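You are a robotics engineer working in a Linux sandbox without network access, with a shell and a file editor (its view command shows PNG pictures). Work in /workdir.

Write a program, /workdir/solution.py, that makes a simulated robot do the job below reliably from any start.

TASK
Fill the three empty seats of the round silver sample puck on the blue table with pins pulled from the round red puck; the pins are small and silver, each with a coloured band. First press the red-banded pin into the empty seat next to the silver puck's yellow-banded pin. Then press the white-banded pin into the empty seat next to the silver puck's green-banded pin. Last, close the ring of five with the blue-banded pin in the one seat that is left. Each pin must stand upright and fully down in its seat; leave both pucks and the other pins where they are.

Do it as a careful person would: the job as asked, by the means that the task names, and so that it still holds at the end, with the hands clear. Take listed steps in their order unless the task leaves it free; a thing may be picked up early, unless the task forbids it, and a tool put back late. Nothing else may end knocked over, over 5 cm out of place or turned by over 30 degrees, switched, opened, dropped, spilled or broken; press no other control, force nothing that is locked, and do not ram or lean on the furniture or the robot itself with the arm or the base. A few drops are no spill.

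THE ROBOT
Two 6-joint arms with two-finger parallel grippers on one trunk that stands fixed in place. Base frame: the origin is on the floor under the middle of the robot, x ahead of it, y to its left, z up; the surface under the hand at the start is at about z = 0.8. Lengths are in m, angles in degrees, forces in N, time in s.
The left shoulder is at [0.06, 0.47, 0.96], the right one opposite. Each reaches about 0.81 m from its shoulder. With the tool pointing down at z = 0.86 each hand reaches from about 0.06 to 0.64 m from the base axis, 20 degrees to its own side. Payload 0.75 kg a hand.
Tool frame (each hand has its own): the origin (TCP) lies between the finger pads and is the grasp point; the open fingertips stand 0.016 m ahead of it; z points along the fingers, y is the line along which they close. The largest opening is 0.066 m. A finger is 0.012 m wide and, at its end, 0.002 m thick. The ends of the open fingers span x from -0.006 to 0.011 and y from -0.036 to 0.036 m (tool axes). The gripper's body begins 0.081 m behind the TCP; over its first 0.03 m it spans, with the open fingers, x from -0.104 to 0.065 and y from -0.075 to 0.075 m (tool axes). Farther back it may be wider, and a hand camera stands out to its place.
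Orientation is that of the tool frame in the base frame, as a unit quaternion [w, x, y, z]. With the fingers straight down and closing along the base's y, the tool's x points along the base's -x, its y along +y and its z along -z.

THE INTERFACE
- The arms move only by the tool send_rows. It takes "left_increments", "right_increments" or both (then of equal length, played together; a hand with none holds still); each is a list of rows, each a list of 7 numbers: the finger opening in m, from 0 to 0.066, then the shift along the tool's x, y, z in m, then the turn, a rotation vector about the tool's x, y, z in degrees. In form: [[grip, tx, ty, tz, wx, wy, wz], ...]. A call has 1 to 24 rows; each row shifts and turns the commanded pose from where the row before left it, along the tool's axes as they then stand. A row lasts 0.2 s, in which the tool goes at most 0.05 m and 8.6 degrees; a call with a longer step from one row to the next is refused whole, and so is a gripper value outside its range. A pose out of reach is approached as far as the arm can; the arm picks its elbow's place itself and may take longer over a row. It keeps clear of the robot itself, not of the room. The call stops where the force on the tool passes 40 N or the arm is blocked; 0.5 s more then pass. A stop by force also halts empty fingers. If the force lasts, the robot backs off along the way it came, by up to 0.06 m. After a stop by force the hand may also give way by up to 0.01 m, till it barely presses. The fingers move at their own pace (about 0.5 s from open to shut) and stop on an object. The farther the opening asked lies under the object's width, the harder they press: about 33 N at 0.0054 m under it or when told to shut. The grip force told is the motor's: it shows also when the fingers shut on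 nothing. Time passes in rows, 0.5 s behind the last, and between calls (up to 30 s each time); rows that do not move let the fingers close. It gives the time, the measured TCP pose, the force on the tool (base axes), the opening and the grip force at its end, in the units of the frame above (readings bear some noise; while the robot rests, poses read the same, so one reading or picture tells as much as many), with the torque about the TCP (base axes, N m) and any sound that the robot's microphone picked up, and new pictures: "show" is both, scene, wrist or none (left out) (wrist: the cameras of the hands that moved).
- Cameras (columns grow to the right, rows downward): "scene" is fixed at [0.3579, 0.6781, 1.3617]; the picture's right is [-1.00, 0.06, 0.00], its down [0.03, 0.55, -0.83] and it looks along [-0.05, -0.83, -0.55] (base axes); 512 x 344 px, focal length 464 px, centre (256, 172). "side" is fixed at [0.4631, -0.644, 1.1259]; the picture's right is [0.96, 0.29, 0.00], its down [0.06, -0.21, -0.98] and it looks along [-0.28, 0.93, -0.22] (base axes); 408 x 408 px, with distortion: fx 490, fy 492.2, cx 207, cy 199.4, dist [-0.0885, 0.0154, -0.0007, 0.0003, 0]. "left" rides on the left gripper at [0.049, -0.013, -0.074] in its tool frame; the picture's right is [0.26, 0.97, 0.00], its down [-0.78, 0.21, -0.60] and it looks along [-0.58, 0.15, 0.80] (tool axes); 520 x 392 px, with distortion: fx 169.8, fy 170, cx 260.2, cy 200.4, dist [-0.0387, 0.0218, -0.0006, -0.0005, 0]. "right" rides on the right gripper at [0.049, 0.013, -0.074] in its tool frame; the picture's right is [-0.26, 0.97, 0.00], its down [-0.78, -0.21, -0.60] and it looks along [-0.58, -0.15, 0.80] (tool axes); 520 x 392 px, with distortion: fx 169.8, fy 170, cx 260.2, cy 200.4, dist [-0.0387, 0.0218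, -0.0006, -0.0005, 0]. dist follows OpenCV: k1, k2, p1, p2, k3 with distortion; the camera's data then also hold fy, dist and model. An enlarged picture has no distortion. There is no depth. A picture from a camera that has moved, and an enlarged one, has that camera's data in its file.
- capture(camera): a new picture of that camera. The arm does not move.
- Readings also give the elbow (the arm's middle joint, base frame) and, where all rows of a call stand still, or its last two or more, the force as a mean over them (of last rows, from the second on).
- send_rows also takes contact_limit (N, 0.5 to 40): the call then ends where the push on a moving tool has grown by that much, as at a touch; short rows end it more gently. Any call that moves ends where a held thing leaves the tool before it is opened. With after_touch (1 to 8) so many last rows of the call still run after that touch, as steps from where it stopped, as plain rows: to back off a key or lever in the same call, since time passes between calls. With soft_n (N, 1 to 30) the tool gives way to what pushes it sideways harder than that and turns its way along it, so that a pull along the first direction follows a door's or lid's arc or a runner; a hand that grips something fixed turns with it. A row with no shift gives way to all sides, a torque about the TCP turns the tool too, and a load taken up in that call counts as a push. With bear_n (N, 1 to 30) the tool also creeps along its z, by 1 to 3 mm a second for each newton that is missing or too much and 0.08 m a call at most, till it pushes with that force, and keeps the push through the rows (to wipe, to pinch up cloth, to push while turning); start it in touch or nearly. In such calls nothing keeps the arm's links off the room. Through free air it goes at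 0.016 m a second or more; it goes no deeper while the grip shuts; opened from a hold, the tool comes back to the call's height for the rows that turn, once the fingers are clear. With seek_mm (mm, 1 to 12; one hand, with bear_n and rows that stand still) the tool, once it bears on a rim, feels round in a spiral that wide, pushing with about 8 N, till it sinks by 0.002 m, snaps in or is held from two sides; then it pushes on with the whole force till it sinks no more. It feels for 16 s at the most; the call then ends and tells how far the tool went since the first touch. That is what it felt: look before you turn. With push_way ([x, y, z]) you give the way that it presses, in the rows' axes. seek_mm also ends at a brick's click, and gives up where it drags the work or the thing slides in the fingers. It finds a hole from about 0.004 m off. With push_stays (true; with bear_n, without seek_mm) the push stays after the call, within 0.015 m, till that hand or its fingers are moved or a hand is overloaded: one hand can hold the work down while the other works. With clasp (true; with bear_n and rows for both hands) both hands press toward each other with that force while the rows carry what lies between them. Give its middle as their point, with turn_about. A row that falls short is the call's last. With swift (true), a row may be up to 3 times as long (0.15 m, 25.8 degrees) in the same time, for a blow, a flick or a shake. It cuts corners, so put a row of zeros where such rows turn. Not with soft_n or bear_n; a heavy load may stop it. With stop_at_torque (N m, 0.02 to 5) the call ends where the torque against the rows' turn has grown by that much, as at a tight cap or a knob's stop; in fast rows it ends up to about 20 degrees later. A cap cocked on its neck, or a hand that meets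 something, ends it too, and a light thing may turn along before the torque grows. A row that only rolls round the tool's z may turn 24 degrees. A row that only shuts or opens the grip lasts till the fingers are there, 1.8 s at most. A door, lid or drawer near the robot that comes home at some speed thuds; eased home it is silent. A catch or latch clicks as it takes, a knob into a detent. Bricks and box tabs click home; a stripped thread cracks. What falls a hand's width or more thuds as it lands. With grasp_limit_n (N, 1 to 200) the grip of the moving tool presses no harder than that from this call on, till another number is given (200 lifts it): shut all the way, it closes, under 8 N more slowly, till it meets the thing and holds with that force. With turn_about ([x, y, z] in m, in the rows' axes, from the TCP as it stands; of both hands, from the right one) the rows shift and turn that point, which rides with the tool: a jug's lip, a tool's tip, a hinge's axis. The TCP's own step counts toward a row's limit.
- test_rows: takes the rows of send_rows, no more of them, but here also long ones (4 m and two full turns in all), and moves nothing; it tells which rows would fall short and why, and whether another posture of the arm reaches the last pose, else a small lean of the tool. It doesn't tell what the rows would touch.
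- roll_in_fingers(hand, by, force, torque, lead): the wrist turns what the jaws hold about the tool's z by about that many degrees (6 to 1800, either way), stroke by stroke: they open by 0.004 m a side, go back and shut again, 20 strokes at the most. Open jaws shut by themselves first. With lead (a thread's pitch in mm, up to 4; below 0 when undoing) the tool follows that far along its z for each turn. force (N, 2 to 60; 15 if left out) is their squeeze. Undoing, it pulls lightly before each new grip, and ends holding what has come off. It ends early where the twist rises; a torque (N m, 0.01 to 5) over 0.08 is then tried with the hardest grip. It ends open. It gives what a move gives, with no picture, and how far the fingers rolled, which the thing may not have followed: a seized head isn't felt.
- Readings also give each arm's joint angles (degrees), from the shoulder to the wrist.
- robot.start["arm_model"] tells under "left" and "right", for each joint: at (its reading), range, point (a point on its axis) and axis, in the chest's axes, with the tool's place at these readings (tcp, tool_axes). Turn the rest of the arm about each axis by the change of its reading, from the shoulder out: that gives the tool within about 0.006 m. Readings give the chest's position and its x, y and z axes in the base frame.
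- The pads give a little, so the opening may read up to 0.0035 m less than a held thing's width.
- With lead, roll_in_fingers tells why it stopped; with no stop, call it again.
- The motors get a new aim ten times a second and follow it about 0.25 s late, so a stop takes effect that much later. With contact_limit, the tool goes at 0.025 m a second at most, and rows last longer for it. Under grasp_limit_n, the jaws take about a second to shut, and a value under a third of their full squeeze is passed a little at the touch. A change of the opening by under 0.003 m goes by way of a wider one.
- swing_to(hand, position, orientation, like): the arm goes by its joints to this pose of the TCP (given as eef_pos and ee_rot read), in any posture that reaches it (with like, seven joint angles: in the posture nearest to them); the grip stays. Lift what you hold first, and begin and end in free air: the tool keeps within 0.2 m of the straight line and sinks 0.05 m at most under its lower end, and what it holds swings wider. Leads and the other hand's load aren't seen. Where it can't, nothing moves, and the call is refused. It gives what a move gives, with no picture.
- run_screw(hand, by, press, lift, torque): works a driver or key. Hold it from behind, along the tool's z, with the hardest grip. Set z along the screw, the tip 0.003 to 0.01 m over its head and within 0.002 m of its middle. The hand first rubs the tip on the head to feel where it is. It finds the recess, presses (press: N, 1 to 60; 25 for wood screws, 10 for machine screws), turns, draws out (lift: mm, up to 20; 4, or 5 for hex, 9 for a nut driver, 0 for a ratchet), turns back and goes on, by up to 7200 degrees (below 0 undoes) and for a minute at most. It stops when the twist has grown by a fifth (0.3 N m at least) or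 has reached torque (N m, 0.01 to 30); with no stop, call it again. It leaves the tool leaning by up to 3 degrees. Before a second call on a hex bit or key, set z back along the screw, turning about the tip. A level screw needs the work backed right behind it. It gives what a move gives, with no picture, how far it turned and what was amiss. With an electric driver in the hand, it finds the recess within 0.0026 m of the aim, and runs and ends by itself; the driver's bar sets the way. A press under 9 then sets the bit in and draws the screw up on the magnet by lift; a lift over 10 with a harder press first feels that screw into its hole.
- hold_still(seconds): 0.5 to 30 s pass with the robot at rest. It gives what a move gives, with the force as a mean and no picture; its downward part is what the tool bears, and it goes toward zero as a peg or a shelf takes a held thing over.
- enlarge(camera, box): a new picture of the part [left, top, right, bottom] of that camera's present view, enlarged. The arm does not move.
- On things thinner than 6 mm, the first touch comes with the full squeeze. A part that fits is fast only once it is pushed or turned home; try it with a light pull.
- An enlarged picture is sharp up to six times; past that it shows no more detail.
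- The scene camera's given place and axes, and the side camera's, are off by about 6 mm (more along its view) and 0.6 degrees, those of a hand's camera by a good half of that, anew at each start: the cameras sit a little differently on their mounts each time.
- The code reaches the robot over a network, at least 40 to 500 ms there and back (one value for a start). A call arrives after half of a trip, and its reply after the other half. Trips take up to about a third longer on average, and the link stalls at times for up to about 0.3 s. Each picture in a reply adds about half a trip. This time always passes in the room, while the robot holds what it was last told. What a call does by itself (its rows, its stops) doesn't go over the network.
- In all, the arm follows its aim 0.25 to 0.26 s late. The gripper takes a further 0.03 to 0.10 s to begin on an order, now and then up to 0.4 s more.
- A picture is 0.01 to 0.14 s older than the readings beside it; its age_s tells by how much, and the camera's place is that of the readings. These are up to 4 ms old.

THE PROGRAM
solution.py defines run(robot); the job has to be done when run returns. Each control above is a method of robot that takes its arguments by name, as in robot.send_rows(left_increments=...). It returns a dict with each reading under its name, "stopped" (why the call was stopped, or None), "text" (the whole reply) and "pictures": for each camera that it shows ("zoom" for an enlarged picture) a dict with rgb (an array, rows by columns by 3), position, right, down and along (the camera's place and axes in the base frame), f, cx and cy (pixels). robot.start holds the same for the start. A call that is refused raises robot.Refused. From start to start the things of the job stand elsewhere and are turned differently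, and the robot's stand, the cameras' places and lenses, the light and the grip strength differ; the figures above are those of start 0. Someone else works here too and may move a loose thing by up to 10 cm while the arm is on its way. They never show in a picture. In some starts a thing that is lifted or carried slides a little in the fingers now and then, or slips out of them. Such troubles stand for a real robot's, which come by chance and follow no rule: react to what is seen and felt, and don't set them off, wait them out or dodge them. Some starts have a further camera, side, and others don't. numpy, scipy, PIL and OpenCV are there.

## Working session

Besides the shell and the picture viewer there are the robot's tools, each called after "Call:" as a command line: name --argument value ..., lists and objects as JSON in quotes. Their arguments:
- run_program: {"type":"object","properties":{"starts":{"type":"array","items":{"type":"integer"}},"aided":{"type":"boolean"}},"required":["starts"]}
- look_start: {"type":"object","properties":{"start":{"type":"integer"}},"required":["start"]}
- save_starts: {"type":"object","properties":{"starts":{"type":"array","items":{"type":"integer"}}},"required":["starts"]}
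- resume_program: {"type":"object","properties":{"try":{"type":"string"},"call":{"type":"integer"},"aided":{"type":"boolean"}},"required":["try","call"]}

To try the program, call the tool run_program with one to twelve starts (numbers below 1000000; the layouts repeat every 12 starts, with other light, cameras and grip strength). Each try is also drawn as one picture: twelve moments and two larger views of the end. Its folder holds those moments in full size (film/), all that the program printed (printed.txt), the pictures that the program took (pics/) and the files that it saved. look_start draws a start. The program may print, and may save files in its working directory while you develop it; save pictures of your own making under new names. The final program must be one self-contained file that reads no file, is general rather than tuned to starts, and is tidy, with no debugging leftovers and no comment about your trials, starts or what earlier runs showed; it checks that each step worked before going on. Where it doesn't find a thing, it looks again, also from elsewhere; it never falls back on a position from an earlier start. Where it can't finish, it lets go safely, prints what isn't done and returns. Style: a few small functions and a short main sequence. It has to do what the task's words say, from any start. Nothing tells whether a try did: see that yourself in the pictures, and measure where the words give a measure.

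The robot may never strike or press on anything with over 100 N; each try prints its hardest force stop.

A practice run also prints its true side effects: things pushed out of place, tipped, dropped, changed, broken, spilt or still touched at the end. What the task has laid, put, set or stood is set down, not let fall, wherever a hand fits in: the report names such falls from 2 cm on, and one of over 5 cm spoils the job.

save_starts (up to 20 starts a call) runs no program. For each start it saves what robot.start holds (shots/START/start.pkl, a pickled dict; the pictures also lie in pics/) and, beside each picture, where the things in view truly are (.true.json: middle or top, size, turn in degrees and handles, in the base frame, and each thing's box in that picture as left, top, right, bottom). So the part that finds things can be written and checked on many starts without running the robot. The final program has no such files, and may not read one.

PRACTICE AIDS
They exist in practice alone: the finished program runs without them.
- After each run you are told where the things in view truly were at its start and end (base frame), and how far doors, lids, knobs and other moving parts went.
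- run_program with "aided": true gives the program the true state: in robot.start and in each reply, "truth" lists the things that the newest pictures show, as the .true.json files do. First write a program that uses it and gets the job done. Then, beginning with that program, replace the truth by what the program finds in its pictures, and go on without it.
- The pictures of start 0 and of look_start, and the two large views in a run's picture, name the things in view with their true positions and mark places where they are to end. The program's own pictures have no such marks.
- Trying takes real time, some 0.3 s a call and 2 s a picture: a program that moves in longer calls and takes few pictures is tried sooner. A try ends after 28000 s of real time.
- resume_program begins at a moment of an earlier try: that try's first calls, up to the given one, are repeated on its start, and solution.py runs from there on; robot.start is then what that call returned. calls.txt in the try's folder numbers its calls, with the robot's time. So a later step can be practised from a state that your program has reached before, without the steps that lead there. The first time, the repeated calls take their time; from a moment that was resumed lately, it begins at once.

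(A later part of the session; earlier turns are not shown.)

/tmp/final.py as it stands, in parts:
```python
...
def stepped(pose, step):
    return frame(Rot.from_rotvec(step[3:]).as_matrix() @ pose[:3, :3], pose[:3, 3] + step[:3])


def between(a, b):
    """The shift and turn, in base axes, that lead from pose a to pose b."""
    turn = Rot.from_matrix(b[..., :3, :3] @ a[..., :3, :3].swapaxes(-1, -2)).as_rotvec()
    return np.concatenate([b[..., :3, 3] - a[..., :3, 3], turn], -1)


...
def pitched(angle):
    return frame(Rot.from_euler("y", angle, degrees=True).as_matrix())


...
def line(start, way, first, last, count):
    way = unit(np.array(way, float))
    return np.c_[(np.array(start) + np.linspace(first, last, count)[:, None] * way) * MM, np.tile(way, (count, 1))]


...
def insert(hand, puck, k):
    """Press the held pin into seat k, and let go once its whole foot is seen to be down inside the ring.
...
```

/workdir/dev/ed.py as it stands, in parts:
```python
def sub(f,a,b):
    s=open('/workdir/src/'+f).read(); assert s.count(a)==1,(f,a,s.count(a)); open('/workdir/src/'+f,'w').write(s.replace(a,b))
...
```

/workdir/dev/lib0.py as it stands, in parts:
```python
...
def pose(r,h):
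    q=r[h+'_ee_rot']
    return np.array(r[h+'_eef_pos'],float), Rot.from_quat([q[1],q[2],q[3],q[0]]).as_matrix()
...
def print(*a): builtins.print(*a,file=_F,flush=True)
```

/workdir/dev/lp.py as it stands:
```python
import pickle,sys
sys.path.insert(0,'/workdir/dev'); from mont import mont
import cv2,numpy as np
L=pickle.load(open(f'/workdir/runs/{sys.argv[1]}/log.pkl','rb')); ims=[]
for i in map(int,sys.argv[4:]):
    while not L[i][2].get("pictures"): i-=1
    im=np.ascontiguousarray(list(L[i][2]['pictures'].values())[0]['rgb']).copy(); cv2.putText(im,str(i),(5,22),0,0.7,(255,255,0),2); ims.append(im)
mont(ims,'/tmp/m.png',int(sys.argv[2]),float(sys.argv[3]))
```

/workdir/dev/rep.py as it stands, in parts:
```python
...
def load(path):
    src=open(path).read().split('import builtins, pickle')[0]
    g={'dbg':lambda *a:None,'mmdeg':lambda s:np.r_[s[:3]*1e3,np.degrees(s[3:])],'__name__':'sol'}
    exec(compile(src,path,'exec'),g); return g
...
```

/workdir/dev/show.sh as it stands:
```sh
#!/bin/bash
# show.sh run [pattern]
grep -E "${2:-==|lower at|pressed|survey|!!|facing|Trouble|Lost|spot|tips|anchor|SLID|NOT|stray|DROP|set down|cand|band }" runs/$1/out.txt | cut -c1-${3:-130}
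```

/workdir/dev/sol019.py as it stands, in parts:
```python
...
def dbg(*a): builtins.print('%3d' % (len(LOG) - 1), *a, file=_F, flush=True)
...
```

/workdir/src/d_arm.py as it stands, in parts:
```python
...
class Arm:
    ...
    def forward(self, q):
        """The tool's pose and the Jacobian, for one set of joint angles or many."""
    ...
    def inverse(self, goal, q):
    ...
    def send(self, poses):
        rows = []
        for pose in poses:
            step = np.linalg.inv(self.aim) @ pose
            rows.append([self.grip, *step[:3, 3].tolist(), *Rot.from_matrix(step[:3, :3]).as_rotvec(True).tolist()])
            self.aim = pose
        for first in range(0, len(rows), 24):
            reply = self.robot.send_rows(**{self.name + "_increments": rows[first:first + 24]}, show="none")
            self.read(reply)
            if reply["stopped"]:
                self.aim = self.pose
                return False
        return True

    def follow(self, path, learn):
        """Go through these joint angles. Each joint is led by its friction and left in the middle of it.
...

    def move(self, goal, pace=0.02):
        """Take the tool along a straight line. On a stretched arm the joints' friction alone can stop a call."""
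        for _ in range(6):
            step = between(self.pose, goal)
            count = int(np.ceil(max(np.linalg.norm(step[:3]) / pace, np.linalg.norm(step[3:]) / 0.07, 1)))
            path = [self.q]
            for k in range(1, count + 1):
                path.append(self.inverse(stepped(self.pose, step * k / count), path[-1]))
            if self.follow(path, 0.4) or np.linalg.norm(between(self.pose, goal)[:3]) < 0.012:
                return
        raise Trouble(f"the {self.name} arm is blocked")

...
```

```bash
cd /workdir && cat > dev/joints.py <<'E'
import pickle,sys,numpy as np
np.set_printoptions(precision=1,suppress=True,linewidth=200)
L=pickle.load(open(f'runs/{sys.argv[1]}/log.pkl','rb'))
a,b=int(sys.argv[3]),int(sys.argv[4])
h=sys.argv[2]
m=L[0][2]['arm_model'][h]
print(np.array(m['range']).T); print(m['at']); print(np.round(m['axis'],2))
for i in range(a,min(b,len(L))):
    n,kw,r=L[i]
    if n=='send_rows':
        print(i,len(kw.get(h+'_increments',[])),np.array(r[h+'_joint angles']),r[h+'_eef_pos'],r['stopped'], [l for l in r['text'].split('\n') if not l.startswith(('left_', 'right_', 'chest', 'truth','time'))])
E
python3 dev/joints.py 034_start38 left 0 130 | cut -c1-250 | awk 'NR<25 || NR>70'
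```

```text
[[-175. -104.    0.    2. -175. -105. -175.]
 [ 175.   70.    0.  178.  175.  126.  175.]]
[51.23, 13.21, 0.0, 76.71, -0.14, 90.8, 51.23]
[[ 0.   0.  -1. ]
 [ 0.8  0.6  0. ]
 [ 0.   0.   0. ]
 [ 0.8  0.6  0. ]
 [-0.6  0.8 -0. ]
 [ 0.8  0.6  0. ]
 [ 0.  -0.   1. ]]
3 0 [51.2 13.2  0.  76.6 -0.1 90.9 51.2] [0.326, 0.1398, 1.0396] None ["right joints allow a turn about the tool's z of: [160.0, -180.0]"]
4 17 [ 45.2  -4.8   0.  118.1  -0.4  42.4   0.5] [0.337, 0.1925, 0.9635] None ["left joints allow a turn about the tool's z of: [170.0, -170.0]"]
5 11 [ 44.9  12.1   0.  112.2   0.1  31.9  -0.2] [0.3784, 0.1523, 0.8896] None ["left joints allow a turn about the tool's z of: [170.0, -170.0]"]
6 5 [ 44.9  12.    0.  112.2   0.5  32.   -0.6] [0.3779, 0.1519, 0.8898] None ["left joints allow a turn about the tool's z of: [170.0, -170.0]"]
8 5 [ 44.9  12.    0.  112.1   0.4  32.   -0.5] [0.3783, 0.1519, 0.8901] None ["left joints allow a turn about the tool's z of: [170.0, -170.0]"]
11 22 [61.8 47.4  0.  53.6  0.  46.   0. ] [0.3737, -0.1156, 0.8938] None ["left joints allow a turn about the tool's z of: [170.0, -170.0]"]
14 11 [ 68.   57.7   0.   43.7 -31.   42.3  40.9] [0.3866, -0.1545, 0.8678] None ["left joints allow a turn about the tool's z of: [210.0, -130.0]"]
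16 6 [ 68.1  59.7   0.   41.  -31.1  44.7  40.8] [0.3883, -0.1534, 0.8591] None ["left joints allow a turn about the tool's z of: [210.0, -130.0]"]
18 9 [ 68.1  61.2   0.   40.7 -32.2  44.   42.4] [0.3901, -0.1536, 0.8462] None ["left joints allow a turn about the tool's z of: [210.0, -130.0]"]
20 7 [ 68.1  61.9   0.   40.7 -31.9  44.   42.4] [0.3892, -0.1521, 0.837] None ["left joints allow a turn about the tool's z of: [210.0, -130.0]"]
22 5 [ 68.1  61.9   0.   40.6 -31.9  43.2  41.8] [0.3895, -0.1548, 0.8394] None ["left joints allow a turn about the tool's z of: [210.0, -130.0]"]
24 7 [ 68.   62.3   0.   40.4 -31.8  43.3  41.4] [0.3898, -0.1542, 0.8356] None ["left joints allow a turn about the tool's z of: [210.0, -130.0]"]
26 5 [ 67.9  62.3   0.   40.3 -31.5  43.3  41. ] [0.3904, -0.1541, 0.8362] None ["left joints allow a turn about the tool's z of: [210.0, -130.0]"]
28 13 [ 67.9  59.7   0.   40.4 -29.7  44.4  37.7] [0.3887, -0.1559, 0.8622] None ["left joints allow a turn about the tool's z of: [210.0, -130.0]"]
```

```bash
cd /workdir && sed -i 's/,r\[.stopped.\], .*$/,r["stopped"])/' dev/joints.py && python3 dev/joints.py 034_start38 left 30 135 | cut -c1-150 | tail -52; dev/show.sh 034_start38 "==|facing" 
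```

```text
 [ 0.8  0.6  0. ]
 [ 0.   0.   0. ]
 [ 0.8  0.6  0. ]
 [-0.6  0.8 -0. ]
 [ 0.8  0.6  0. ]
 [ 0.  -0.   1. ]]
30 12 [ 67.9  57.4   0.   40.9 -29.3  45.1  36.9] [0.3883, -0.156, 0.8856] None
31 24 [ 58.1  13.3   0.  120.2 -70.7  32.  100.1] [0.379, 0.1466, 0.8892] None
32 1 [ 58.1  13.3   0.  120.3 -70.9  32.  100.6] [0.3793, 0.1466, 0.8896] None
36 8 [ 55.5  17.5   0.  117.  -72.7  34.  101.2] [0.4063, 0.1547, 0.8786] None
39 6 [ 55.5  19.1   0.  117.3 -74.2  33.  103.5] [0.4044, 0.1541, 0.8654] None
42 9 [ 55.5  21.2   0.  117.3 -78.1  32.8 108.3] [0.4061, 0.153, 0.8532] None
44 6 [ 55.5  21.5   0.  117.4 -79.3  32.7 109.7] [0.4066, 0.1526, 0.8514] None
46 9 [ 55.5  22.6   0.  117.4 -79.3  32.7 109.6] [0.406, 0.1544, 0.843] None
48 8 [ 55.4  22.7   0.  117.3 -79.8  32.7 109.5] [0.4066, 0.1543, 0.8427] None
50 5 [ 55.4  22.7   0.  117.3 -79.7  32.7 109.7] [0.4067, 0.1542, 0.8429] None
51 13 [ 55.5  19.1   0.  117.3 -75.2  32.8 103.2] [0.4055, 0.1529, 0.8665] None
52 10 [ 55.5  16.8   0.  117.3 -72.9  33.2  99.5] [0.4053, 0.153, 0.8822] None
53 14 [ 46.8  15.3   0.  107.2  -7.3  36.5   6.3] [0.387, 0.1439, 0.8866] None
56 22 [62.5 46.9  0.  55.9 -5.7 41.6  2.8] [0.3798, -0.1174, 0.8927] None
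59 9 [ 68.7  53.    0.   51.4 -29.8  42.8  41. ] [0.3693, -0.1378, 0.8671] None
61 6 [ 68.6  54.1   0.   50.9 -30.3  42.9  41.3] [0.3718, -0.1367, 0.8592] None
63 9 [ 68.6  55.3   0.   51.1 -31.   41.4  42.2] [0.3719, -0.1383, 0.8461] None
65 7 [ 68.6  55.8   0.   51.2 -31.1  41.   42.4] [0.3715, -0.1379, 0.84] None
67 7 [ 68.6  56.3   0.   50.9 -31.2  41.3  42.8] [0.3719, -0.1374, 0.8365] None
69 5 [ 68.6  56.3   0.   51.  -31.1  40.8  42.4] [0.3711, -0.1389, 0.8367] None
71 13 [ 68.6  54.    0.   50.7 -29.5  42.2  39.9] [0.3701, -0.1403, 0.8613] None
73 12 [ 68.6  52.2   0.   50.2 -28.6  43.7  38.1] [0.37, -0.1404, 0.883] None
74 24 [ 57.3  13.2   0.  118.1 -62.5  32.3  91.8] [0.3808, 0.1454, 0.8921] None
78 7 [ 59.3  13.6   0.  121.5 -66.8  33.5  96.9] [0.3652, 0.1543, 0.8768] None
81 6 [ 59.2  15.1   0.  121.7 -68.8  33.2  99.3] [0.3658, 0.1553, 0.867] None
84 9 [ 59.2  17.1   0.  121.6 -71.9  32.5 103. ] [0.3674, 0.1534, 0.8554] None
86 6 [ 59.2  17.6   0.  121.7 -72.2  32.1 103.7] [0.3669, 0.1533, 0.8509] None
88 9 [ 59.1  18.5   0.  121.7 -72.2  31.9 102.9] [0.366, 0.1544, 0.8445] None
90 8 [ 59.   18.5   0.  121.6 -72.5  31.9 103.1] [0.3667, 0.1543, 0.8447] None
92 5 [ 59.1  18.5   0.  121.8 -72.7  31.9 103.5] [0.3664, 0.1552, 0.8439] None
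93 13 [ 59.1  14.3   0.  121.8 -68.7  31.9  96.6] [0.3652, 0.1519, 0.8712] None
94 9 [ 59.1  12.2   0.  121.8 -66.5  32.4  93.1] [0.3648, 0.1522, 0.8844] None
95 13 [ 47.   15.4   0.  106.9  -7.7  36.7   7. ] [0.3874, 0.1424, 0.8876] None
98 22 [62.3 46.8  0.  56.3 -6.2 41.5  3.3] [0.3827, -0.1148, 0.8925] None
101 10 [ 56.1  55.9   0.   45.6  21.4  40.5 -36.5] [0.4115, -0.1381, 0.8709] None
103 6 [ 56.1  56.3   0.   47.3  23.6  37.6 -38.7] [0.4114, -0.1399, 0.8612] None
105 10 [ 56.1  57.3   0.   47.3  23.7  36.6 -39.5] [0.4123, -0.1401, 0.8508] None
107 6 [ 56.1  57.8   0.   47.3  24.6  36.6 -41.3] [0.4104, -0.14, 0.8446] None
109 6 [ 56.1  58.4   0.   47.3  25.4  36.5 -42.7] [0.4091, -0.1401, 0.8386] None
111 7 [ 56.1  58.5   0.   47.1  25.3  36.8 -42.5] [0.4091, -0.1399, 0.8379] None
113 6 [ 56.1  58.8   0.   46.9  24.7  36.7 -41.8] [0.4101, -0.1396, 0.8358] None
115 5 [ 56.1  58.8   0.   46.8  24.8  36.8 -41.9] [0.4093, -0.1401, 0.8366] None
117 13 [ 56.1  56.8   0.   46.5  24.5  38.6 -41.4] [0.4081, -0.1412, 0.8589] None
119 13 [ 56.1  54.6   0.   46.5  23.5  39.7 -39.7] [0.409, -0.1407, 0.8832] None
120 24 [ 58.1  13.2   0.  120.5 -69.2  31.9  98.6] [0.3765, 0.1488, 0.8872] None
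124 19 [ 44.8   8.5   0.  128.  -60.2   1.7  57.4] [0.3797, 0.1603, 0.8836] None
  3   facing cost 0.0 clr 9.0 el 112 w 32 sw 0
 10   facing cost 0.0 clr 9.0 el 54 w 45 sw 0
 13 == red left tilt 45 from red puck [  6.17 -19.69   0.03] 
 13   facing cost 2.6 clr 3.7 el 46 w 39 sw 20
 29   facing cost 1.0 clr 9.0 el 120 w 32 sw 30
 35   facing cost 1.0 clr 5.8 el 118 w 32 sw 30
 51   facing cost 0.0 clr 9.0 el 107 w 37 sw 0
 55   facing cost 0.0 clr 9.0 el 56 w 41 sw 0
 58 == white left tilt 42 from red puck [-16.84 -12.25  -0.13] 
 58   facing cost 0.5 clr 4.5 el 54 w 38 sw 20
 72   facing cost 1.0 clr 9.0 el 118 w 32 sw 30
 77   facing cost 1.0 clr 9.0 el 123 w 31 sw 30
 93   facing cost 0.0 clr 9.0 el 107 w 37 sw 0
 97   facing cost 0.0 clr 9.0 el 56 w 41 sw 0
100 == blue left tilt 45 from red puck [20.81  0.07 -0.07] 
100   facing cost 1.6 clr 3.5 el 49 w 36 sw -20
118   facing cost 1.0 clr 9.0 el 120 w 32 sw 30
123   facing cost 1.6 clr 9.0 el 125 w 24 sw -30
126   facing cost 0.5 clr 9.0 el 94 w 28 sw 20
```

```bash
cd /workdir && python3 - <<'E'
import pickle,glob
L=pickle.load(open('runs/034_start38/log.pkl','rb'))
print(L[124][2]['text'][:1500].split('truth')[0])
print(L[124][2]['stopped'])
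import collections,re
c=collections.Counter()
for f in sorted(glob.glob('runs/03[2-4]*/log.pkl')):
    try: L=pickle.load(open(f,'rb'))
    except Exception as e: continue
    for n,kw,r in L:
        if n=='send_rows':
            for l in r['text'].split('\n'):
                if not l.startswith(('left_', 'right_', 'chest', 'truth','time','left joints','right joints')):
                    c[re.sub(r'[\d.]+','#',l)[:150]]+=1
for k,v in c.most_common(20): print(v,k)
E
```

```text
time: 350.6
left_eef_pos: [0.3797, 0.1603, 0.8836]
left_ee_rot: [0.344, 0.37, 0.854, -0.119]
left_force: [8.6, -9.9, -6.0]
left_torque: [0.33, -0.03, 0.18]
left_finger_gap: 0.0094
left_grasp_force: 29.9
left_joint angles: [44.8, 8.5, 0.0, 128.0, -60.2, 1.7, 57.4]
left_elbow: [0.1309, 0.3971, 1.2481]
left hand out of reach, approached as far as the arm can: row 10 (row 10: the arm can't take that pose from this posture; short by 0.005 m and 3.0 degrees)
right_eef_pos: [0.2722, -0.4214, 1.0774]
right_ee_rot: [-0.001, 0.0, 1.0, 0.008]
right_force: [0.6, 0.0, 0.8]
right_torque: [-0.05, -0.01, -0.01]
right_finger_gap: 0.066
right_grasp_force: 0.1
right_joint angles: [12.1, -26.8, 0.0, 112.5, 0.9, 94.2, 12.1]
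right_elbow: [-0.0204, -0.4898, 1.2528]
left joints allow a turn about the tool's z of: [240.0, -180.0]
chest position: [-0.0001, 0.0003, 0.9599]
chest axes: [[1.0, 0.0, 0.0], [0.0, 1.0, 0.0], [0.0, 0.0, 1.0]]
None
4 stopped in row # (right hand): the held thing left the tool; the commanded pose is now the measured one
1 heard: thud
1 stopped in row # (left hand): the held thing left the tool; the commanded pose is now the measured one
1 left hand out of reach, approached as far as the arm can: row # (row #: the arm can't take that pose from this posture; short by # m and # degrees)
```

```bash
cd /workdir && cp -r src /tmp/src_034 && cat > solution.py <<'E'
def run(robot):
    def show(r):
        print(r['right_eef_pos'], r['right_ee_rot'], r['stopped'], [l for l in r['text'].split('\n') if 'reach' in l])
    show(robot.send_rows(right_increments=[[0.066,0,0,-0.02,0,0,0]]*4, show='none'))
    show(robot.send_rows(right_increments=[[0.066,-0.04,0,0,0,0,0]]*14, show='none'))
    show(robot.send_rows(right_increments=[[0.066,0,0,0,0,0,0]]*3, show='none'))
    show(robot.send_rows(right_increments=[[0.066,0.02,0,0,0,0,0]]*5, show='none'))
    show(robot.send_rows(right_increments=[[0.066,0.02,0,0,0,0,0]]*5, show='none'))
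    show(robot.send_rows(right_increments=[[0.066,0.02,0,0,0,0,0]]*5, show='none'))
E
```

```text
(no output)
```

Call:
run_program --starts '[0]' --aided true

```text
start 0: the program ran to its end; ended at 11 s after 6 calls; force stops 0; side effects: none; picture: runs/035_start0/film.png
truly, at the start (base frame, m): red sample pin middle [0.37, -0.071, 0.831], turned -90.0 degrees; seat of the silver sample puck top [0.456, 0.213, 0.822], turned -90.0 degrees; white sample pin middle [0.35, -0.056, 0.831], turned -90.0 degrees; seat of the silver sample puck top [0.424, 0.19, 0.822], turned -90.0 degrees; blue sample pin middle [0.39, -0.056, 0.831], turned -90.0 degrees; seat of the silver sample puck top [0.432, 0.213, 0.822], turned -90.0 degrees; yellow sample pin middle [0.358, -0.033, 0.831], turned -90.0 degrees; green sample pin middle [0.382, -0.033, 0.831], turned -90.0 degrees; red sample puck middle [0.37, -0.05, 0.812], turned -90.0 degrees; green sample pin middle [0.444, 0.175, 0.831], turned -90.0 degrees; yellow sample pin middle [0.464, 0.19, 0.831], turned -90.0 degrees; silver sample puck middle [0.444, 0.196, 0.812], turned -90.0 degrees; tool head middle [0.655, -0.204, 0.825], turned 147.0 degrees
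truly, at the end (base frame, m): red sample pin middle [0.37, -0.071, 0.831], turned -90.0 degrees; seat of the silver sample puck top [0.456, 0.213, 0.822], turned -90.0 degrees; white sample pin middle [0.35, -0.056, 0.831], turned -90.0 degrees; seat of the silver sample puck top [0.424, 0.19, 0.822], turned -90.0 degrees; blue sample pin middle [0.39, -0.056, 0.831], turned -90.0 degrees; seat of the silver sample puck top [0.432, 0.213, 0.822], turned -90.0 degrees; green sample pin middle [0.444, 0.175, 0.831], turned -90.0 degrees; yellow sample pin middle [0.464, 0.19, 0.831], turned -90.0 degrees; silver sample puck middle [0.444, 0.196, 0.812], turned -90.0 degrees; yellow sample pin middle [0.358, -0.033, 0.831], turned -90.0 degrees; green sample pin middle [0.382, -0.033, 0.831], turned -90.0 degrees; red sample puck middle [0.37, -0.05, 0.812], turned -90.0 degrees
[0.3407, -0.0954, 1.0934] [-0.001, -0.002, 1.0, -0.002] None []
[0.3962, -0.0919, 1.0968] [0.004, 0.0, 1.0, 0.005] None ['right hand out of reach, approached as far as the arm can: row 2 (row 2: joint 5 at its end (1 is at the shoulder); short by 0.026 m and 0.0 degrees)']
[0.3962, -0.092, 1.0963] [0.004, 0.0, 1.0, 0.004] None []
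[0.298, -0.0919, 1.0782] [-0.01, -0.002, 1.0, -0.016] None []
[0.1961, -0.0924, 1.0825] [-0.004, -0.002, 1.0, -0.015] None []
[0.0958, -0.0935, 1.0814] [0.001, -0.002, 1.0, -0.016] None []
```

```bash
cd /workdir && cat dev/ed.py && python3 - <<'E'
import sys; sys.path.insert(0,'dev')
from ed import *
sub('d_arm.py','''            if reply["stopped"]:
''','''            if reply["stopped"] or "out of reach" in reply["text"]:
''')
sub('d_arm.py','''    def move(self, goal, pace=0.02):
        """Take the tool along a straight line. On a stretched arm the joints' friction alone can stop a call."""
        for _ in range(6):
            step = between(self.pose, goal)
            count = int(np.ceil(max(np.linalg.norm(step[:3]) / pace, np.linalg.norm(step[3:]) / 0.07, 1)))
            path = [self.q]
            for k in range(1, count + 1):
                path.append(self.inverse(stepped(self.pose, step * k / count), path[-1]))
            if self.follow(path, 0.4) or np.linalg.norm(between(self.pose, goal)[:3]) < 0.012:
                return
''','''    def line(self, goal, pace):
        """The joint angles along the straight line to this pose."""
        step = between(self.pose, goal)
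        count = int(np.ceil(max(np.linalg.norm(step[:3]) / pace, np.linalg.norm(step[3:]) / 0.07, 1)))
        path = [self.q]
        for k in range(1, count + 1):
            path.append(self.inverse(stepped(self.pose, step * k / count), path[-1]))
        return np.array(path)

    def move(self, goal, pace=0.02):
        """Take the tool along a straight line; where that would whirl the forearm, by way of steeper fingers.
        On a stretched arm the joints' friction alone can stop a call."""
        for _ in range(6):
            path = self.line(goal, pace)
            whirl = np.abs(np.diff(path[:, 3]))
            if whirl.max() > 0.25:
                dbg('  WHIRL', np.degrees(whirl.max()), np.degrees(path[:, 4].min()))
                self.follow(self.line(self.forward(path[whirl.argmax()])[0] @ pitched(25), pace), 0.4)
                path = self.line(goal, pace)
            dbg('      roll rate %.1f least wrist %.0f' % (np.degrees(np.abs(np.diff(path[:, 3])).max()), np.degrees(path[:, 4].min())))
            left = self.follow(path, 0.4)
            if left or np.linalg.norm(between(self.pose, goal) * [1, 1, 1, 0.1, 0.1, 0.1]) < 0.012:
                return
''')
sub('d_arm.py','''            left = self.follow(path, 0.4)
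            if left or np.linalg.norm(between(self.pose, goal) * [1, 1, 1, 0.1, 0.1, 0.1]) < 0.012:
''','''            if self.follow(path, 0.4) or np.linalg.norm(between(self.pose, goal) / [1, 1, 1, 10, 10, 10]) < 0.012:
''')
E
dev/show.sh 034_start43 "survey|pin \[|==" 170 | head -90
```

```text
def sub(f,a,b):
    s=open('/workdir/src/'+f).read(); assert s.count(a)==1,(f,a,s.count(a)); open('/workdir/src/'+f,'w').write(s.replace(a,b))
def cut(f,a,b,new):
    s=open('/workdir/src/'+f).read(); i=s.index(a); j=s.index(b,i) if b else len(s); open('/workdir/src/'+f,'w').write(s[:i]+new+s[j:])
 10     pin [ 6.44 19.7   0.15] lean 1 q 0.73 [194.8  149.03  24.18]
 10     pin [20.91 -0.23  0.12] lean 1 q 0.71 [ 40.96 117.66  59.48]
 10   survey silver puck {'yellow': 1, 'green': 0} rim 0.3 [534.26  92.44 828.73] lean 7.2 ok
 13     pin [-16.88 -12.25   0.03] lean 1 q 0.69 [230.71 218.03 199.57]
 13     pin [-16.85  12.4    0.08] lean 1 q 0.67 [214.81 163.44  30.81]
 13     pin [20.92  0.02  0.03] lean 0 q 0.66 [ 47.35  63.26 124.79]
 13     pin [ 6.57 20.03  0.03] lean 1 q 0.65 [ 43.19 107.36  51.75]
 13     pin [  6.59 -19.95   0.04] lean 1 q 0.61 [171.67  40.92  29.31]
 13   survey red puck {'white': 3, 'yellow': 2, 'blue': 0, 'green': 1, 'red': 4} rim 0.2 [ 620.05 -146.39  826.86] lean 6.5 ok
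 13 == red right tilt 45 from red puck [  6.56 -19.99  -0.03] 
 34     pin [ 6.34 19.77  0.14] lean 1 q 0.74 [166.77 125.25  21.9 ]
 34     pin [20.84 -0.19  0.1 ] lean 1 q 0.73 [36.19 93.28 48.19]
 34     pin [-1.18 11.8   2.99] lean 1 q 0.42 [202.92 193.78 176.64]
 34     pin [12.19 -6.66  2.97] lean 0 q 0.41 [185.67 187.69 182.51]
 34   survey silver puck {'yellow': 1, 'green': 0, 'red': array([-1.18, 11.8 ,  2.99]), 'white': array([12.19, -6.66,  2.97])} rim 3.1 [527.54  98.37 833.37] lean 6.3 UNE
 38     pin [ 6.36 19.79  0.12] lean 1 q 0.75 [157.19 116.47  19.08]
 38     pin [20.89 -0.14  0.1 ] lean 1 q 0.62 [30.34 82.73 41.47]
 38     pin [-1.91 12.59  2.95] lean 1 q 0.41 [208.34 196.88 183.  ]
 38   survey silver puck {'yellow': 1, 'green': 0, 'white': array([-1.91, 12.59,  2.95])} rim 3.1 [532.23  99.74 836.72] lean 6.8 UNEXPECTED
 42     pin [ 6.52 19.83  0.13] lean 1 q 0.74 [204.84 157.93  26.06]
 42     pin [20.88 -0.25  0.12] lean 1 q 0.71 [ 45.   123.58  63.04]
 42   survey silver puck {'yellow': 1, 'green': 0} rim 0.3 [532.74  94.29 831.25] lean 7.0 ok
 73     pin [ 6.36 19.72  0.15] lean 1 q 0.76 [175.71 131.46  22.89]
 73     pin [20.82 -0.21  0.1 ] lean 1 q 0.72 [ 37.71 103.91  52.94]
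 73     pin [-16.17  12.2    0.1 ] lean 1 q 0.61 [206.18  54.5   42.44]
 73     pin [13.35 -6.48  3.01] lean 1 q 0.41 [132.04 139.77 126.78]
 73   survey silver puck {'yellow': 1, 'green': 0, 'red': 2, 'white': array([13.35, -6.48,  3.01])} rim 3.1 [533.03  96.9  834.6 ] lean 6.9 UNEXPECTED
 76     pin [ 6.35 19.79  0.14] lean 1 q 0.76 [177.37 132.93  24.2 ]
 76     pin [21.07 -0.    0.02] lean 1 q 0.70 [37.84 99.34 50.  ]
 76     pin [-16.09  12.13   0.08] lean 1 q 0.66 [207.42  56.03  45.09]
 76     pin [-1.46 12.86  3.03] lean 0 q 0.42 [178.23 163.29 145.15]
 76     pin [12.11 -5.62  3.03] lean 0 q 0.41 [139.38 147.96 139.23]
 76   survey silver puck {'yellow': 1, 'green': 0, 'red': 2, 'white': array([-1.46, 12.86,  3.03]), 'blue': array([12.11, -5.62,  3.03])} rim 3.1 [534.22  97.81 836.4 ] l
 79     pin [20.89 -0.25  0.11] lean 1 q 0.71 [ 43.4  118.91  60.75]
 79     pin [ 6.48 19.83  0.13] lean 1 q 0.71 [190.31 144.63  25.77]
 79     pin [-16.32  12.12   0.07] lean 1 q 0.64 [185.72  49.85  38.85]
 79   survey silver puck {'green': 0, 'yellow': 1, 'red': 2} rim 0.3 [533.31  92.75 830.18] lean 6.8 ok
 82     pin [-16.97  12.36   0.05] lean 1 q 0.70 [210.26 158.36  18.  ]
 82     pin [-16.77 -12.32   0.05] lean 1 q 0.68 [229.95 213.91 192.04]
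 82     pin [21.3   0.19 -0.04] lean 2 q 0.58 [ 39.25  53.38 104.38]
 82     pin [ 6.43 20.17 -0.01] lean 1 q 0.48 [34.34 94.46 44.55]
 82   survey red puck {'yellow': 2, 'white': 3, 'blue': 0, 'green': 1} rim 0.1 [ 620.23 -142.55  830.63] lean 6.1 ok
 82 == white right tilt 45 from red puck [-16.82 -12.35  -0.03] 
104     pin [ 6.33 19.75  0.14] lean 1 q 0.74 [171.56 127.69  24.19]
104     pin [20.85 -0.18  0.09] lean 1 q 0.72 [38.44 97.26 51.44]
104     pin [-16.04  12.34   0.01] lean 1 q 0.60 [198.06  52.93  41.91]
104     pin [-1.33 11.81  2.96] lean 1 q 0.40 [214.34 207.31 196.98]
104     pin [12.07 -6.69  2.96] lean 0 q 0.40 [223.6  224.35 221.  ]
104   survey silver puck {'yellow': 1, 'green': 0, 'red': 2, 'white': array([-1.33, 11.81,  2.96]), 'blue': array([12.07, -6.69,  2.96])} rim 3.1 [527.69  98.85 834.93] l
108     pin [ 6.26 19.8   0.13] lean 1 q 0.75 [162.79 121.22  22.94]
108     pin [20.93  0.11  0.02] lean 1 q 0.65 [33.91 86.56 44.5 ]
108     pin [-15.97  12.22   0.02] lean 1 q 0.61 [179.8   48.25  39.03]
108     pin [-2.28 12.59  2.97] lean 1 q 0.40 [239.44 233.76 224.85]
108     pin [11.02 -5.95  3.  ] lean 0 q 0.36 [245.02 247.74 242.99]
108   survey silver puck {'yellow': 1, 'green': 0, 'red': 2, 'white': array([-2.28, 12.59,  2.97]), 'blue': array([11.02, -5.95,  3.  ])} rim 3.0 [532.16  99.92 837.89] l
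112     pin [ 6.37 19.77  0.15] lean 1 q 0.75 [182.28 138.33  23.77]
112     pin [20.85  0.01  0.04] lean 1 q 0.69 [ 40.32 111.25  56.94]
112     pin [-16.29  12.11   0.07] lean 1 q 0.61 [182.85  46.69  36.38]
112   survey silver puck {'yellow': 1, 'green': 0, 'red': 2} rim 0.3 [529.29  94.68 832.21] lean 6.5 ok
133     pin [ 6.41 19.74  0.13] lean 1 q 0.75 [169.5  127.53  23.32]
133     pin [20.86 -0.28  0.1 ] lean 1 q 0.73 [ 38.06 101.08  50.8 ]
133     pin [  5.97 -19.56   0.02] lean 1 q 0.62 [226.06 210.06 190.96]
133     pin [-16.15  12.2    0.09] lean 1 q 0.59 [201.71  50.69  42.06]
133     pin [12.87 -6.55  3.  ] lean 0 q 0.40 [136.19 140.25 129.62]
133   survey silver puck {'yellow': 1, 'green': 0, 'white': 4, 'red': 2, 'blue': array([12.87, -6.55,  3.  ])} rim 3.0 [532.49  95.55 834.56] lean 6.8 UNEXPECTED
136     pin [ 6.3  19.81  0.13] lean 2 q 0.75 [180.31 135.42  25.12]
136     pin [21.07  0.05  0.02] lean 2 q 0.68 [39.18 99.15 51.88]
136     pin [  6.16 -19.49   0.01] lean 1 q 0.62 [196.76 180.82 163.81]
136     pin [-16.1   12.09   0.09] lean 1 q 0.58 [208.52  57.12  45.82]
136     pin [-1.84 12.96  3.01] lean 0 q 0.43 [200.09 187.84 169.22]
136     pin [11.79 -5.61  3.  ] lean 1 q 0.37 [185.62 188.93 180.34]
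136   survey silver puck {'yellow': 1, 'green': 0, 'red': 2, 'white': array([-1.84, 12.96,  3.01]), 'blue': array([11.79, -5.61,  3.  ])} rim 3.1 [532.91  96.92 836.96] l
139     pin [ 6.38 19.78  0.15] lean 1 q 0.74 [191.82 148.48  25.72]
139     pin [20.89 -0.25  0.12] lean 1 q 0.65 [ 46.58 120.92  62.11]
139     pin [-16.31  12.14   0.07] lean 1 q 0.64 [195.87  52.91  42.88]
139     pin [  5.89 -19.42   0.01] lean 1 q 0.60 [252.27 242.05 221.03]
139   survey silver puck {'yellow': 1, 'green': 0, 'red': 2, 'white': 4} rim 0.3 [533.14  91.96 830.43] lean 6.9 ok
142     pin [-16.88  12.44   0.07] lean 1 q 0.70 [219.87 166.33  23.73]
142     pin [21.13  0.11  0.04] lean 0 q 0.62 [ 41.34  56.34 110.91]
142     pin [ 6.53 20.09  0.04] lean 1 q 0.60 [36.35 98.88 46.45]
142   survey red puck {'yellow': 2, 'blue': 0, 'green': 1} rim 0.1 [ 623.07 -143.44  831.9 ] lean 6.4 ok
142 == blue right tilt 42 from red puck [21.11  0.08 -0.01] 
166     pin [20.78 -0.21  0.11] lean 1 q 0.74 [ 36.54 101.16  50.75]
166     pin [ 6.37 19.74  0.14] lean 1 q 0.74 [171.19 127.62  22.64]
166     pin [  5.96 -19.58   0.04] lean 1 q 0.62 [240.44 225.27 203.39]
166     pin [-16.31  12.08   0.1 ] lean 1 q 0.61 [198.7   51.55  39.97]
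166     pin [13.39 -6.6   2.99] lean 0 q 0.40 [128.33 136.75 125.31]
166   survey silver puck {'green': 0, 'yellow': 1, 'white': 4, 'red': 2, 'blue': array([13.39, -6.6 ,  2.99])} rim 3.0 [531.68  94.36 832.27] lean 6.7 UNEXPECTED
170     pin [ 6.32 19.77  0.13] lean 1 q 0.74 [173.27 130.49  24.78]
170     pin [20.89 -0.11  0.1 ] lean 1 q 0.70 [36.55 96.05 49.64]
```

```bash
cd /workdir && cat dev/readrep.py dev/readtest.py dev/readshow.py; cat src/c_models.py; sed -n 1,200p src/b_fit.py; ls data
```

```text
import sys,pickle,os,numpy as np
sys.path.insert(0,'/workdir/dev'); from rep import *
run=sys.argv[1]
g=load(f'/workdir/runs/{run}/solution.py'); L=pickle.load(open(f'/workdir/runs/{run}/log.pkl','rb')); F=Fake(L); reads=[]
P=g['Puck']; oldr=P.read_pins
def rd(s,view):
    oldr(s,view); reads.append(dict(run=run,i=F.i,pic=[L[j][2]['pictures']['zoom'] for j in (F.i,F.i-1) if 'zoom' in L[j][2]['pictures'] and np.array_equal(L[j][2]['pictures']['zoom']['rgb'],view.rgb)][0],cam=view.pose.copy(),pose=s.pose.copy(),name=s.name,bands=list(s.bands),truth=L[F.i][2].get('truth')))
P.read_pins=rd
try: g['run'](F)
except Exception as e: print(run,repr(e))
pickle.dump(reads,open(f'/workdir/data/surv_{run}.pkl','wb')); print(run,len(reads),F.i,len(L))
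import sys,pickle,glob,time,numpy as np
sys.path.insert(0,'/workdir/dev'); from rep import *
np.set_printoptions(precision=1,suppress=True,linewidth=200)
g=loadsrc(); P=g['Puck']; V=g['View']
verbose='-v' in sys.argv; files=[a for a in sys.argv[1:] if a[0]!='-']
out=[]
old=P.pin_fits
def pf(s,v): s.fits=old(s,v); return s.fits
P.pin_fits=pf
for f in files:
    for r in pickle.load(open(f,'rb')):
        if not r['truth']: continue
        col=r.get('name','silver puck').split()[0]
        tp=[t for t in r['truth'] if t['name']==col+' sample puck']
        if not tp: continue
        c=np.array(tp[0]['centre'])
        T=[(t['name'].split()[0],(np.array(t['centre'])-c)*1e3,t['tilt'],t['centre'][2]) for t in r['truth'] if t['name'].endswith('sample pin') and np.linalg.norm((np.array(t['centre'])-c)[:2])<0.034 and t['centre'][2]<0.837]
        v=V(r['pic']); v.pose=r['cam']; p=P(col); p.pose=r['pose']
        t0=time.time(); p.read_pins(v); dt=time.time()-t0
        bad=[]; loose=[]
        for n,d,tilt,z in T:
            seated= tilt<4 and z<0.8315 and abs(np.linalg.norm(d[:2])-21)<2.5
            if n not in p.pins: bad.append(f'missed {n} {d} tilt {tilt}'); continue
            e=(p.pose[:3,:3]@g['carry'](p.pins[n],np.array([0,0,0.009])))*1e3
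            q=[q for pin,q in p.fits if pin is p.pins[n]][0]
            desc=f'{n} true {d-[0,0,10]} tilt {tilt} est {e} lean {g["lean"](p.pins[n]):.0f} q {q:.2f}'
            if np.linalg.norm(e[:2]-d[:2])>4 or p.is_seated(n)!=seated: bad.append('WRONG '+desc)
            elif not seated: loose.append(desc)
        for n in p.pins:
            if n not in [t[0] for t in T]: bad.append(f'FALSE {n} {p.pins[n][:3,3]*1e3} q %.2f'%[q for pin,q in p.fits if pin is p.pins[n]][0])
        rest=[q for pin,q in p.fits if all(np.linalg.norm(pin[:3,3]-o[:3,3])>0.01 for o in p.pins.values())]
        qs=[q for pin,q in p.fits if any(pin is o for o in p.pins.values())]
        out.append((min(qs+[9]),max(rest+[0])))
        if bad or loose or verbose: print(f.split('/')[-2:][0 if 'shots' in f else 1],r['i'],col,'%.1fs'%dt,'minq %.2f rest %.2f'%out[-1],*['\n     '+b for b in bad+loose],flush=True)
out=np.array(out); print(len(out),'min q',np.sort(out[:,0])[:8].round(2).tolist(),'max rest',np.sort(out[:,1])[-8:].round(2).tolist())
import sys,pickle,numpy as np,cv2
sys.path.insert(0,'/workdir/dev'); from rep import *
np.set_printoptions(precision=1,suppress=True,linewidth=200)
g=loadsrc(); P=g['Puck']; V=g['View']; ims=[]
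for a in sys.argv[1:]:
    f,i=a.split(':')
    r=[r for r in pickle.load(open(f,'rb')) if r['i']==int(i)][0]
    v=V(r['pic']); v.pose=r['cam']; p=P('silver'); p.pose=r['pose']
    fits=sorted(p.pin_fits(v),key=lambda f:abs(g["flange_heights"](f[0]))@[.035,.01]-f[1]); im=cv2.resize(r['pic']['rgb'],None,fx=1.5,fy=1.5,interpolation=cv2.INTER_CUBIC); shown=[]
    print(a)
    for pin,q in fits:
        if q>0.24 and all(np.linalg.norm(pin[:3,3]-o[:3,3])>0.0015 for o in shown):
            first=all(np.linalg.norm(pin[:3,3]-o[:3,3])>0.01 for o in shown)
            shown.append(pin); print('  ',pin[:3,3]*1e3,'axis',np.degrees(pin[:2,2]),'q %.2f'%q,'*' if first else '',g['band_colour'](v,p.pose@pin))
            if first:
                for u in g['outline'](v,p.pose@pin,g['pin_edges'](v,p.pose@pin,3))[0][::2]: cv2.circle(im,tuple(((u+.5)*1.5-.5).round().astype(int).tolist()),0,(255,0,255),-1)
    ims.append(im)
if len(ims)%2: ims.append(ims[0]*0)
cv2.imwrite('/tmp/m.png',np.vstack([np.hstack(ims[k:k+2]) for k in range(0,len(ims),2)])[...,::-1])
# ---------------------------------------------------------------- the things' shapes

def circles(edges, centre=(0, 0, 0), spacing=1.0):
    """Rows of point and tangent."""
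    out = []
    for radius, height in edges:
        a = np.linspace(0, 2 * np.pi, int(2 * np.pi * radius / spacing), endpoint=False)
        cos, sin = np.cos(a), np.sin(a)
        out.append(np.c_[np.c_[radius * cos, radius * sin, 0 * a + height] * MM + centre, -sin, cos, 0 * a])
    return np.vstack(out)


def line(start, way, first, last, count):
    way = unit(np.array(way, float))
    return np.c_[(np.array(start) + np.linspace(first, last, count)[:, None] * way) * MM, np.tile(way, (count, 1))]


def puck_height(xy, pins):
    height = np.where(np.linalg.norm(xy, axis=-1) < 32.6 * MM, -0.1, -999)
    for seat in SEATS:
        r = np.linalg.norm(xy - seat[:2], axis=-1) / MM
        height = np.where((r > 7.4) & (r < 9.1), 2.8, height)
    for pin in pins:
        r = np.linalg.norm(xy - pin[:2, 3], axis=-1) / MM
        height = np.where(r < 6, np.interp(r, [2, 4.9, 5, 5.8, 6], [7.9, 6.0, 1.5, 1.5, 0]), height)
    return height * MM


def puck_edges(view, pose, pins):
    eye = carry(np.linalg.inv(pose), view.eye)
    body = circles(PUCK_EDGES, spacing=1.4)
    body = body[(body[:, 2] > -0.5 * MM) | (((eye - body[:, :3]) * body[:, :3])[:, :2].sum(1) > 0)]
    edges = np.vstack([body] + [circles(RING_EDGES, seat) for seat in SEATS])
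    rays = edges[:, None, :3] + unit(eye - edges[:, None, :3]) * np.r_[0.6:12:0.6, 12:60:1.2][:, None] * MM
    return edges[(rays[..., 2] > puck_height(rays[..., :2], pins)).all(1)]


def pin_edges(view, pose, lowest=0.0):
    toward = unit(carry(np.linalg.inv(pose), view.eye) * [1, 1, 0])
    side = np.cross(UP, toward)
    rims = circles([e for e in PIN_EDGES if e[1] >= lowest], spacing=0.4)
    rims = rims[(rims[:, :3] @ toward > 0) | (rims[:, 2] > 6 * MM)]
    needle = [line(s * 0.4 * side, UP, 9, 18, 45) for s in (1, -1)]
    ends = [line(z * UP + r * toward, side, -0.25, 0.25, 14) for r, z in ((0.4, 8), (0.55, 18.1), (-0.2, 19.6))]
    return np.vstack([rims] + needle + ends)


def tipped(angle):
    """How a pin swings between the fingers."""
    return shifted(z=WAIST) @ pitched(angle) @ shifted(z=-WAIST)


def flange_heights(pin):
    """How high in mm the foot's rim stands at its lowest and its highest, for a pin's pose over a puck's face."""
    return pin[2, 3] / MM + np.array([-6, 6]) * np.sin(np.radians(lean(pin)))


def apart(pin, other):
    """Whether there is room for pins at both poses."""
    return np.linalg.norm(pin[..., :3, 3] - other[:3, 3], axis=-1) > 10 * MM


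@cache
def resting_poses():
    """How a pin stands at each place of a grid on a puck: on its face, on top of the rings, or leaning on them."""
    tops = np.vstack([circles([(7.2, 0), (8.2, 0), (9.2, 0)], seat, 0.5) for seat in SEATS])[:, :3]
    ways = unit(circles([(6, 0)])[:, :3])

    def resting(place):
        under = tops[np.linalg.norm(tops - place, axis=1) < 6 * MM] - place
        gaps = (under @ ways.T / MM).min(0, initial=1e6)
        slope = RING_HEIGHT / (6 + max(gaps.max(), 0))
        turn = np.cross(ways[gaps.argmax()], UP) * np.arctan(slope) * (gaps.max() > 0)
        return stepped(frame(position=place), np.r_[6 * slope * MM * UP, turn])

    return np.array([[resting(place) for place in row] for row in square_grid(30, 0.6)])


def finger_edges(gap):
    """In tool axes, from the middle between the fingers' ends."""
    y = gap / MM / 2 - 0.19
    return np.vstack([edge for s in (1, -1) for edge in (
        line((4.885, s * (y + 2.1), 0), (0.195, s * 0.452, -1), 1, 16, 40),
        line((4.885, s * y, 0), (-1, 0, 0), 0.7, 9.1, 30),
        line((-4.885, s * y, 0), (-0.349, s * 0.096, -1), 1, 18, 40))])


def finger_clearance(points, gap):
    """The distance in mm of points, given as the finger edges are, from the fingers closing from this gap."""
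    x, y, z = np.abs(points[..., 0]) / MM, np.abs(points[..., 1]) / MM, points[..., 2] / MM
    out = y - gap / MM / 2
    return np.max([z, 5 - y, (out - 2.1 + 0.47 * z) / 1.1, (x - 4.9 + 0.35 * z + 0.28 * np.maximum(out, 0)) / 1.1], 0)


# ---------------------------------------------------------------- fitting edge models to pictures

WIDE_SEARCH = dict(count=6000, blurs=(1.6, 1.3, 1, 0.8, 0.6, 0.45, 0.3, 0.2))


class View:
    """A picture with its camera."""

    def __init__(self, picture):
        self.rgb = picture["rgb"].astype(np.float32)
        axes = np.array([picture[k] for k in ("right", "down", "along")], float)
        self.pose = frame(Rot.from_matrix(axes.T).as_matrix(), picture["position"])
        self.f = np.array([picture["f"], picture.get("fy", picture["f"])])
        self.centre = np.array([picture["cx"], picture["cy"]])
        self.dist = np.array(picture.get("dist", np.zeros(5)), float)
        self.size = np.array(self.rgb.shape[1::-1])
        self.gx, self.gy = sharp_slopes(self.rgb)
        self.floor = 1.0 + 4 * np.percentile((self.gx ** 2 + self.gy ** 2).mean(-1), 60)
        self.field = edge_field(self.gx + 1j * self.gy, self.floor)

    @property
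    def eye(self):
        return self.pose[:3, 3]

    def project(self, points):
        c = (points - self.eye) @ self.pose[:3, :3]
        xy = c[..., :2] / np.maximum(c[..., 2:], 1e-3)
        r2 = np.minimum((xy ** 2).sum(-1, keepdims=True), 4)
        return xy * (1 + self.dist[0] * r2 + self.dist[1] * r2 ** 2) * self.f + self.centre

    def inside(self, uv, margin=2):
        return ((uv >= margin) & (uv < self.size - 1 - margin)).all(-1)

    def colour(self, points):
        return np.median(sample(self.rgb, self.project(points)), -2)

    def blurred(self, pixels):
        return cv2.GaussianBlur(self.field, (0, 0), pixels)


def sharp_slopes(rgb):
    """Colour gradients with the soft ones, those of shadows, taken out."""
    tone = 16 * np.sqrt(rgb + 10)
    fine, broad = ([cv2.Sobel(cv2.GaussianBlur(tone, (0, 0), blur), cv2.CV_32F, *d, scale=1 / 8)
                    for d in ((1, 0), (0, 1))] for blur in (0.8, 2.6))
    size = [np.sqrt((gx ** 2 + gy ** 2).sum(-1, keepdims=True)) for gx, gy in (fine, broad)]
    keep = np.clip(1 - 1.15 * size[1] / (size[0] + 1e-3), 0, 1)
    return fine[0] * keep, fine[1] * keep


def edge_field(slopes, floor):
    """Edge strength from 0 to 1 as a vector at twice the edge's angle, so that its sign drops out."""
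    field = (slopes ** 2).mean(-1) / ((np.abs(slopes) ** 2).mean(-1) + floor)
    return np.dstack([field.real, field.imag]).astype(np.float32)


def sample(image, uv):
    grid = np.clip(uv, -9, 9999).astype(np.float32).reshape(-1, uv.shape[-2], 2)
    parts = [cv2.remap(image, grid[k:k + 30000], None, cv2.INTER_LINEAR) for k in range(0, len(grid), 30000)]
    return np.concatenate(parts).reshape(uv.shape[:-1] + image.shape[2:])


def outline(view, pose, edges):
    """Where these edges show when their thing has this pose, and their normals in the picture."""
    points = carry(pose, edges[..., :3])
    uv = view.project(points)
    return uv, unit(view.project(points + 1e-4 * edges[..., 3:] @ pose[:3, :3].T) - uv + 1e-12) @ [[0, 1], [-1, 0]]


def agreement(field, uv, normal):
    x, y = normal[..., 0], normal[..., 1]
    seen = sample(field, uv)
    return (seen[..., 0] * (x * x - y * y) + seen[..., 1] * 2 * x * y).mean(-1)


def likely_poses(view, grid, allowed, edges, blur, cells):
    """The poses of a grid, so many cells apart, at which these edges lie best on the picture's, with their scores."""
    score = np.zeros(grid.shape[:2], np.float32)
    allowed = allowed & view.inside(view.project(grid[..., :3, 3]), 5)
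    if allowed.any():
        turns, places = grid[allowed][:, :3, :3].swapaxes(1, 2), grid[allowed][:, None, :3, 3]
        shapes = np.concatenate([edges[:, :3] @ turns + places, edges[:, 3:] @ turns], -1)
        score[allowed] = agreement(view.blurred(blur), *outline(view, frame(), shapes))
    peaks = allowed & (score == cv2.dilate(score, np.ones((2 * cells + 1,) * 2)))
    return sorted(zip(grid[peaks], score[peaks]), key=lambda found: -found[1])


def jacobian(view, pose, points):
    uv, arm = view.project(points), points - pose[:3, 3]
    return np.stack([view.project(points + s[:3] + np.cross(s[3:], arm)) - uv for s in np.eye(6) * 1e-5], -1) / 1e-5


def search(view, pose, edges, doubt, count, blurs):
    """Annealed random search for the pose at which the edges lie best on the picture's."""
    rng = np.random.default_rng(0)
    edges = edges[rng.permutation(len(edges))[:350]]
    points = carry(pose, edges[:, :3])
    normal = outline(view, pose, edges)[1]
    rows = jacobian(view, pose, points)
    pixel = np.linalg.norm(rows[:, :, :3], axis=2).mean() * MM
    flat = rows.reshape(-1, 6) @ doubt
    gain, axes = np.linalg.eigh(flat.T @ flat / len(points))
    gain, axes = np.sqrt(np.maximum(gain, 1e-9)) / pixel, doubt @ axes
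    steps = rng.normal(size=(count, 6)) @ axes.T
    steps[0] = 0
    for blur in blurs:
        turns = Rot.from_rotvec(steps[:, 3:]).as_matrix()
        moved = (points - pose[:3, 3]) @ turns.transpose(0, 2, 1) + pose[:3, 3] + steps[:, None, :3]
        score = agreement(view.blurred(max(blur * pixel, 0.7)), view.project(moved), normal)
        best = steps[np.argsort(-score)[:count // 150]]
        steps = np.repeat(best, 40, 0)
        steps += (rng.normal(size=steps.shape) * np.minimum(0.5, 0.7 * blur / gain)) @ axes.T
        steps[::40] = best
    return stepped(pose, best[0])


def refine(view, pose, edges, prior, doubt):
    """Pull each edge point onto the edge beside it. Gives the pose and how well it fits, from 0 to 1."""
    for width in (3, 2.5, 2, 2, 1.5, 1.5, 1.5, 1.5):
        points = carry(pose, edges[:, :3])
        uv, normal = outline(view, pose, edges)
        offsets = np.linspace(-2.5 * width, 2.5 * width, 25)
        probe = uv[:, None] + normal[:, None] * offsets[:, None]
        slope = sample(view.gx, probe) * normal[:, :1, None] + sample(view.gy, probe) * normal[:, 1:, None]
        power = (slope ** 2).mean(-1)
        weight = power * np.exp(-0.5 * (offsets / width) ** 2)
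        shift = weight @ offsets / (weight.sum(1) + 1e-6)
        trust = weight.max(1) / (power.max(1) + view.floor) * view.inside(uv, 2 * width) / (1 + (shift / width) ** 2)
        rows = (jacobian(view, pose, points) * normal[:, :, None]).sum(1)
        stiff = np.linalg.inv(doubt @ doubt.T) * (3 * width) ** 2
        pull = 1.6 * rows.T @ (trust * shift) + stiff @ between(pose, prior)
        pose = stepped(pose, np.linalg.solve(rows.T * trust @ rows + stiff, pull))
    return pose, agreement(view.field, *outline(view, pose, edges)) / max(view.inside(uv).mean(), 0.5)


def best_of(fits):
    return max(fits, key=lambda found: found[1])


def fit(view, prior, model, doubt, count=1500, blurs=(0.8, 0.6, 0.4, 0.25, 0.18)):
    """Fit a model, a function from a pose to the edges in sight, near the prior pose."""
    pose, edges = prior, model(prior)
    if len(edges) > 60:
        pose = search(view, prior, edges, doubt, count, blurs)
        edges = model(pose)
    return refine(view, pose, edges, prior, doubt) if len(edges) > 60 else (prior, 0.0)


held_019_start34.pkl
held_019_start42.pkl
held_024_start55.pkl
held_028_start65.pkl
held_028_start66.pkl
pins_014_start4.pkl
pins_015_start0.pkl
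pins_015_start11.pkl
pins_015_start19.pkl
pins_015_start3.pkl
pins_016_start20.pkl
pins_016_start21.pkl
pins_016_start22.pkl
pins_016_start23.pkl
pins_016_start24.pkl
pins_016_start25.pkl
pins_016_start26.pkl
pins_016_start27.pkl
pins_016_start28.pkl
pins_016_start29.pkl
pins_016_start30.pkl
pins_016_start31.pkl
reads_014_start4.pkl
reads_015_start0.pkl
reads_015_start11.pkl
reads_015_start19.pkl
reads_015_start3.pkl
reads_016_start20.pkl
reads_016_start21.pkl
reads_016_start22.pkl
reads_016_start23.pkl
reads_016_start24.pkl
reads_016_start25.pkl
reads_016_start26.pkl
reads_016_start27.pkl
reads_016_start28.pkl
reads_016_start29.pkl
reads_016_start30.pkl
reads_016_start31.pkl
strays_023_start48.pkl
strays_026_start55.pkl
strays_026_start61.pkl
strays_026_start63.pkl
surv_029_start72.pkl
surv_029_start73.pkl
surv_029_start74.pkl
surv_029_start75.pkl
surv_029_start76.pkl
surv_029_start77.pkl
surv_029_start78.pkl
surv_030_start84.pkl
surv_030_start86.pkl
```

```bash
cd /workdir && python3 dev/lp.py 034_start43 2 1.5 34 76 136 139 && echo ok
```

```text
ok
```

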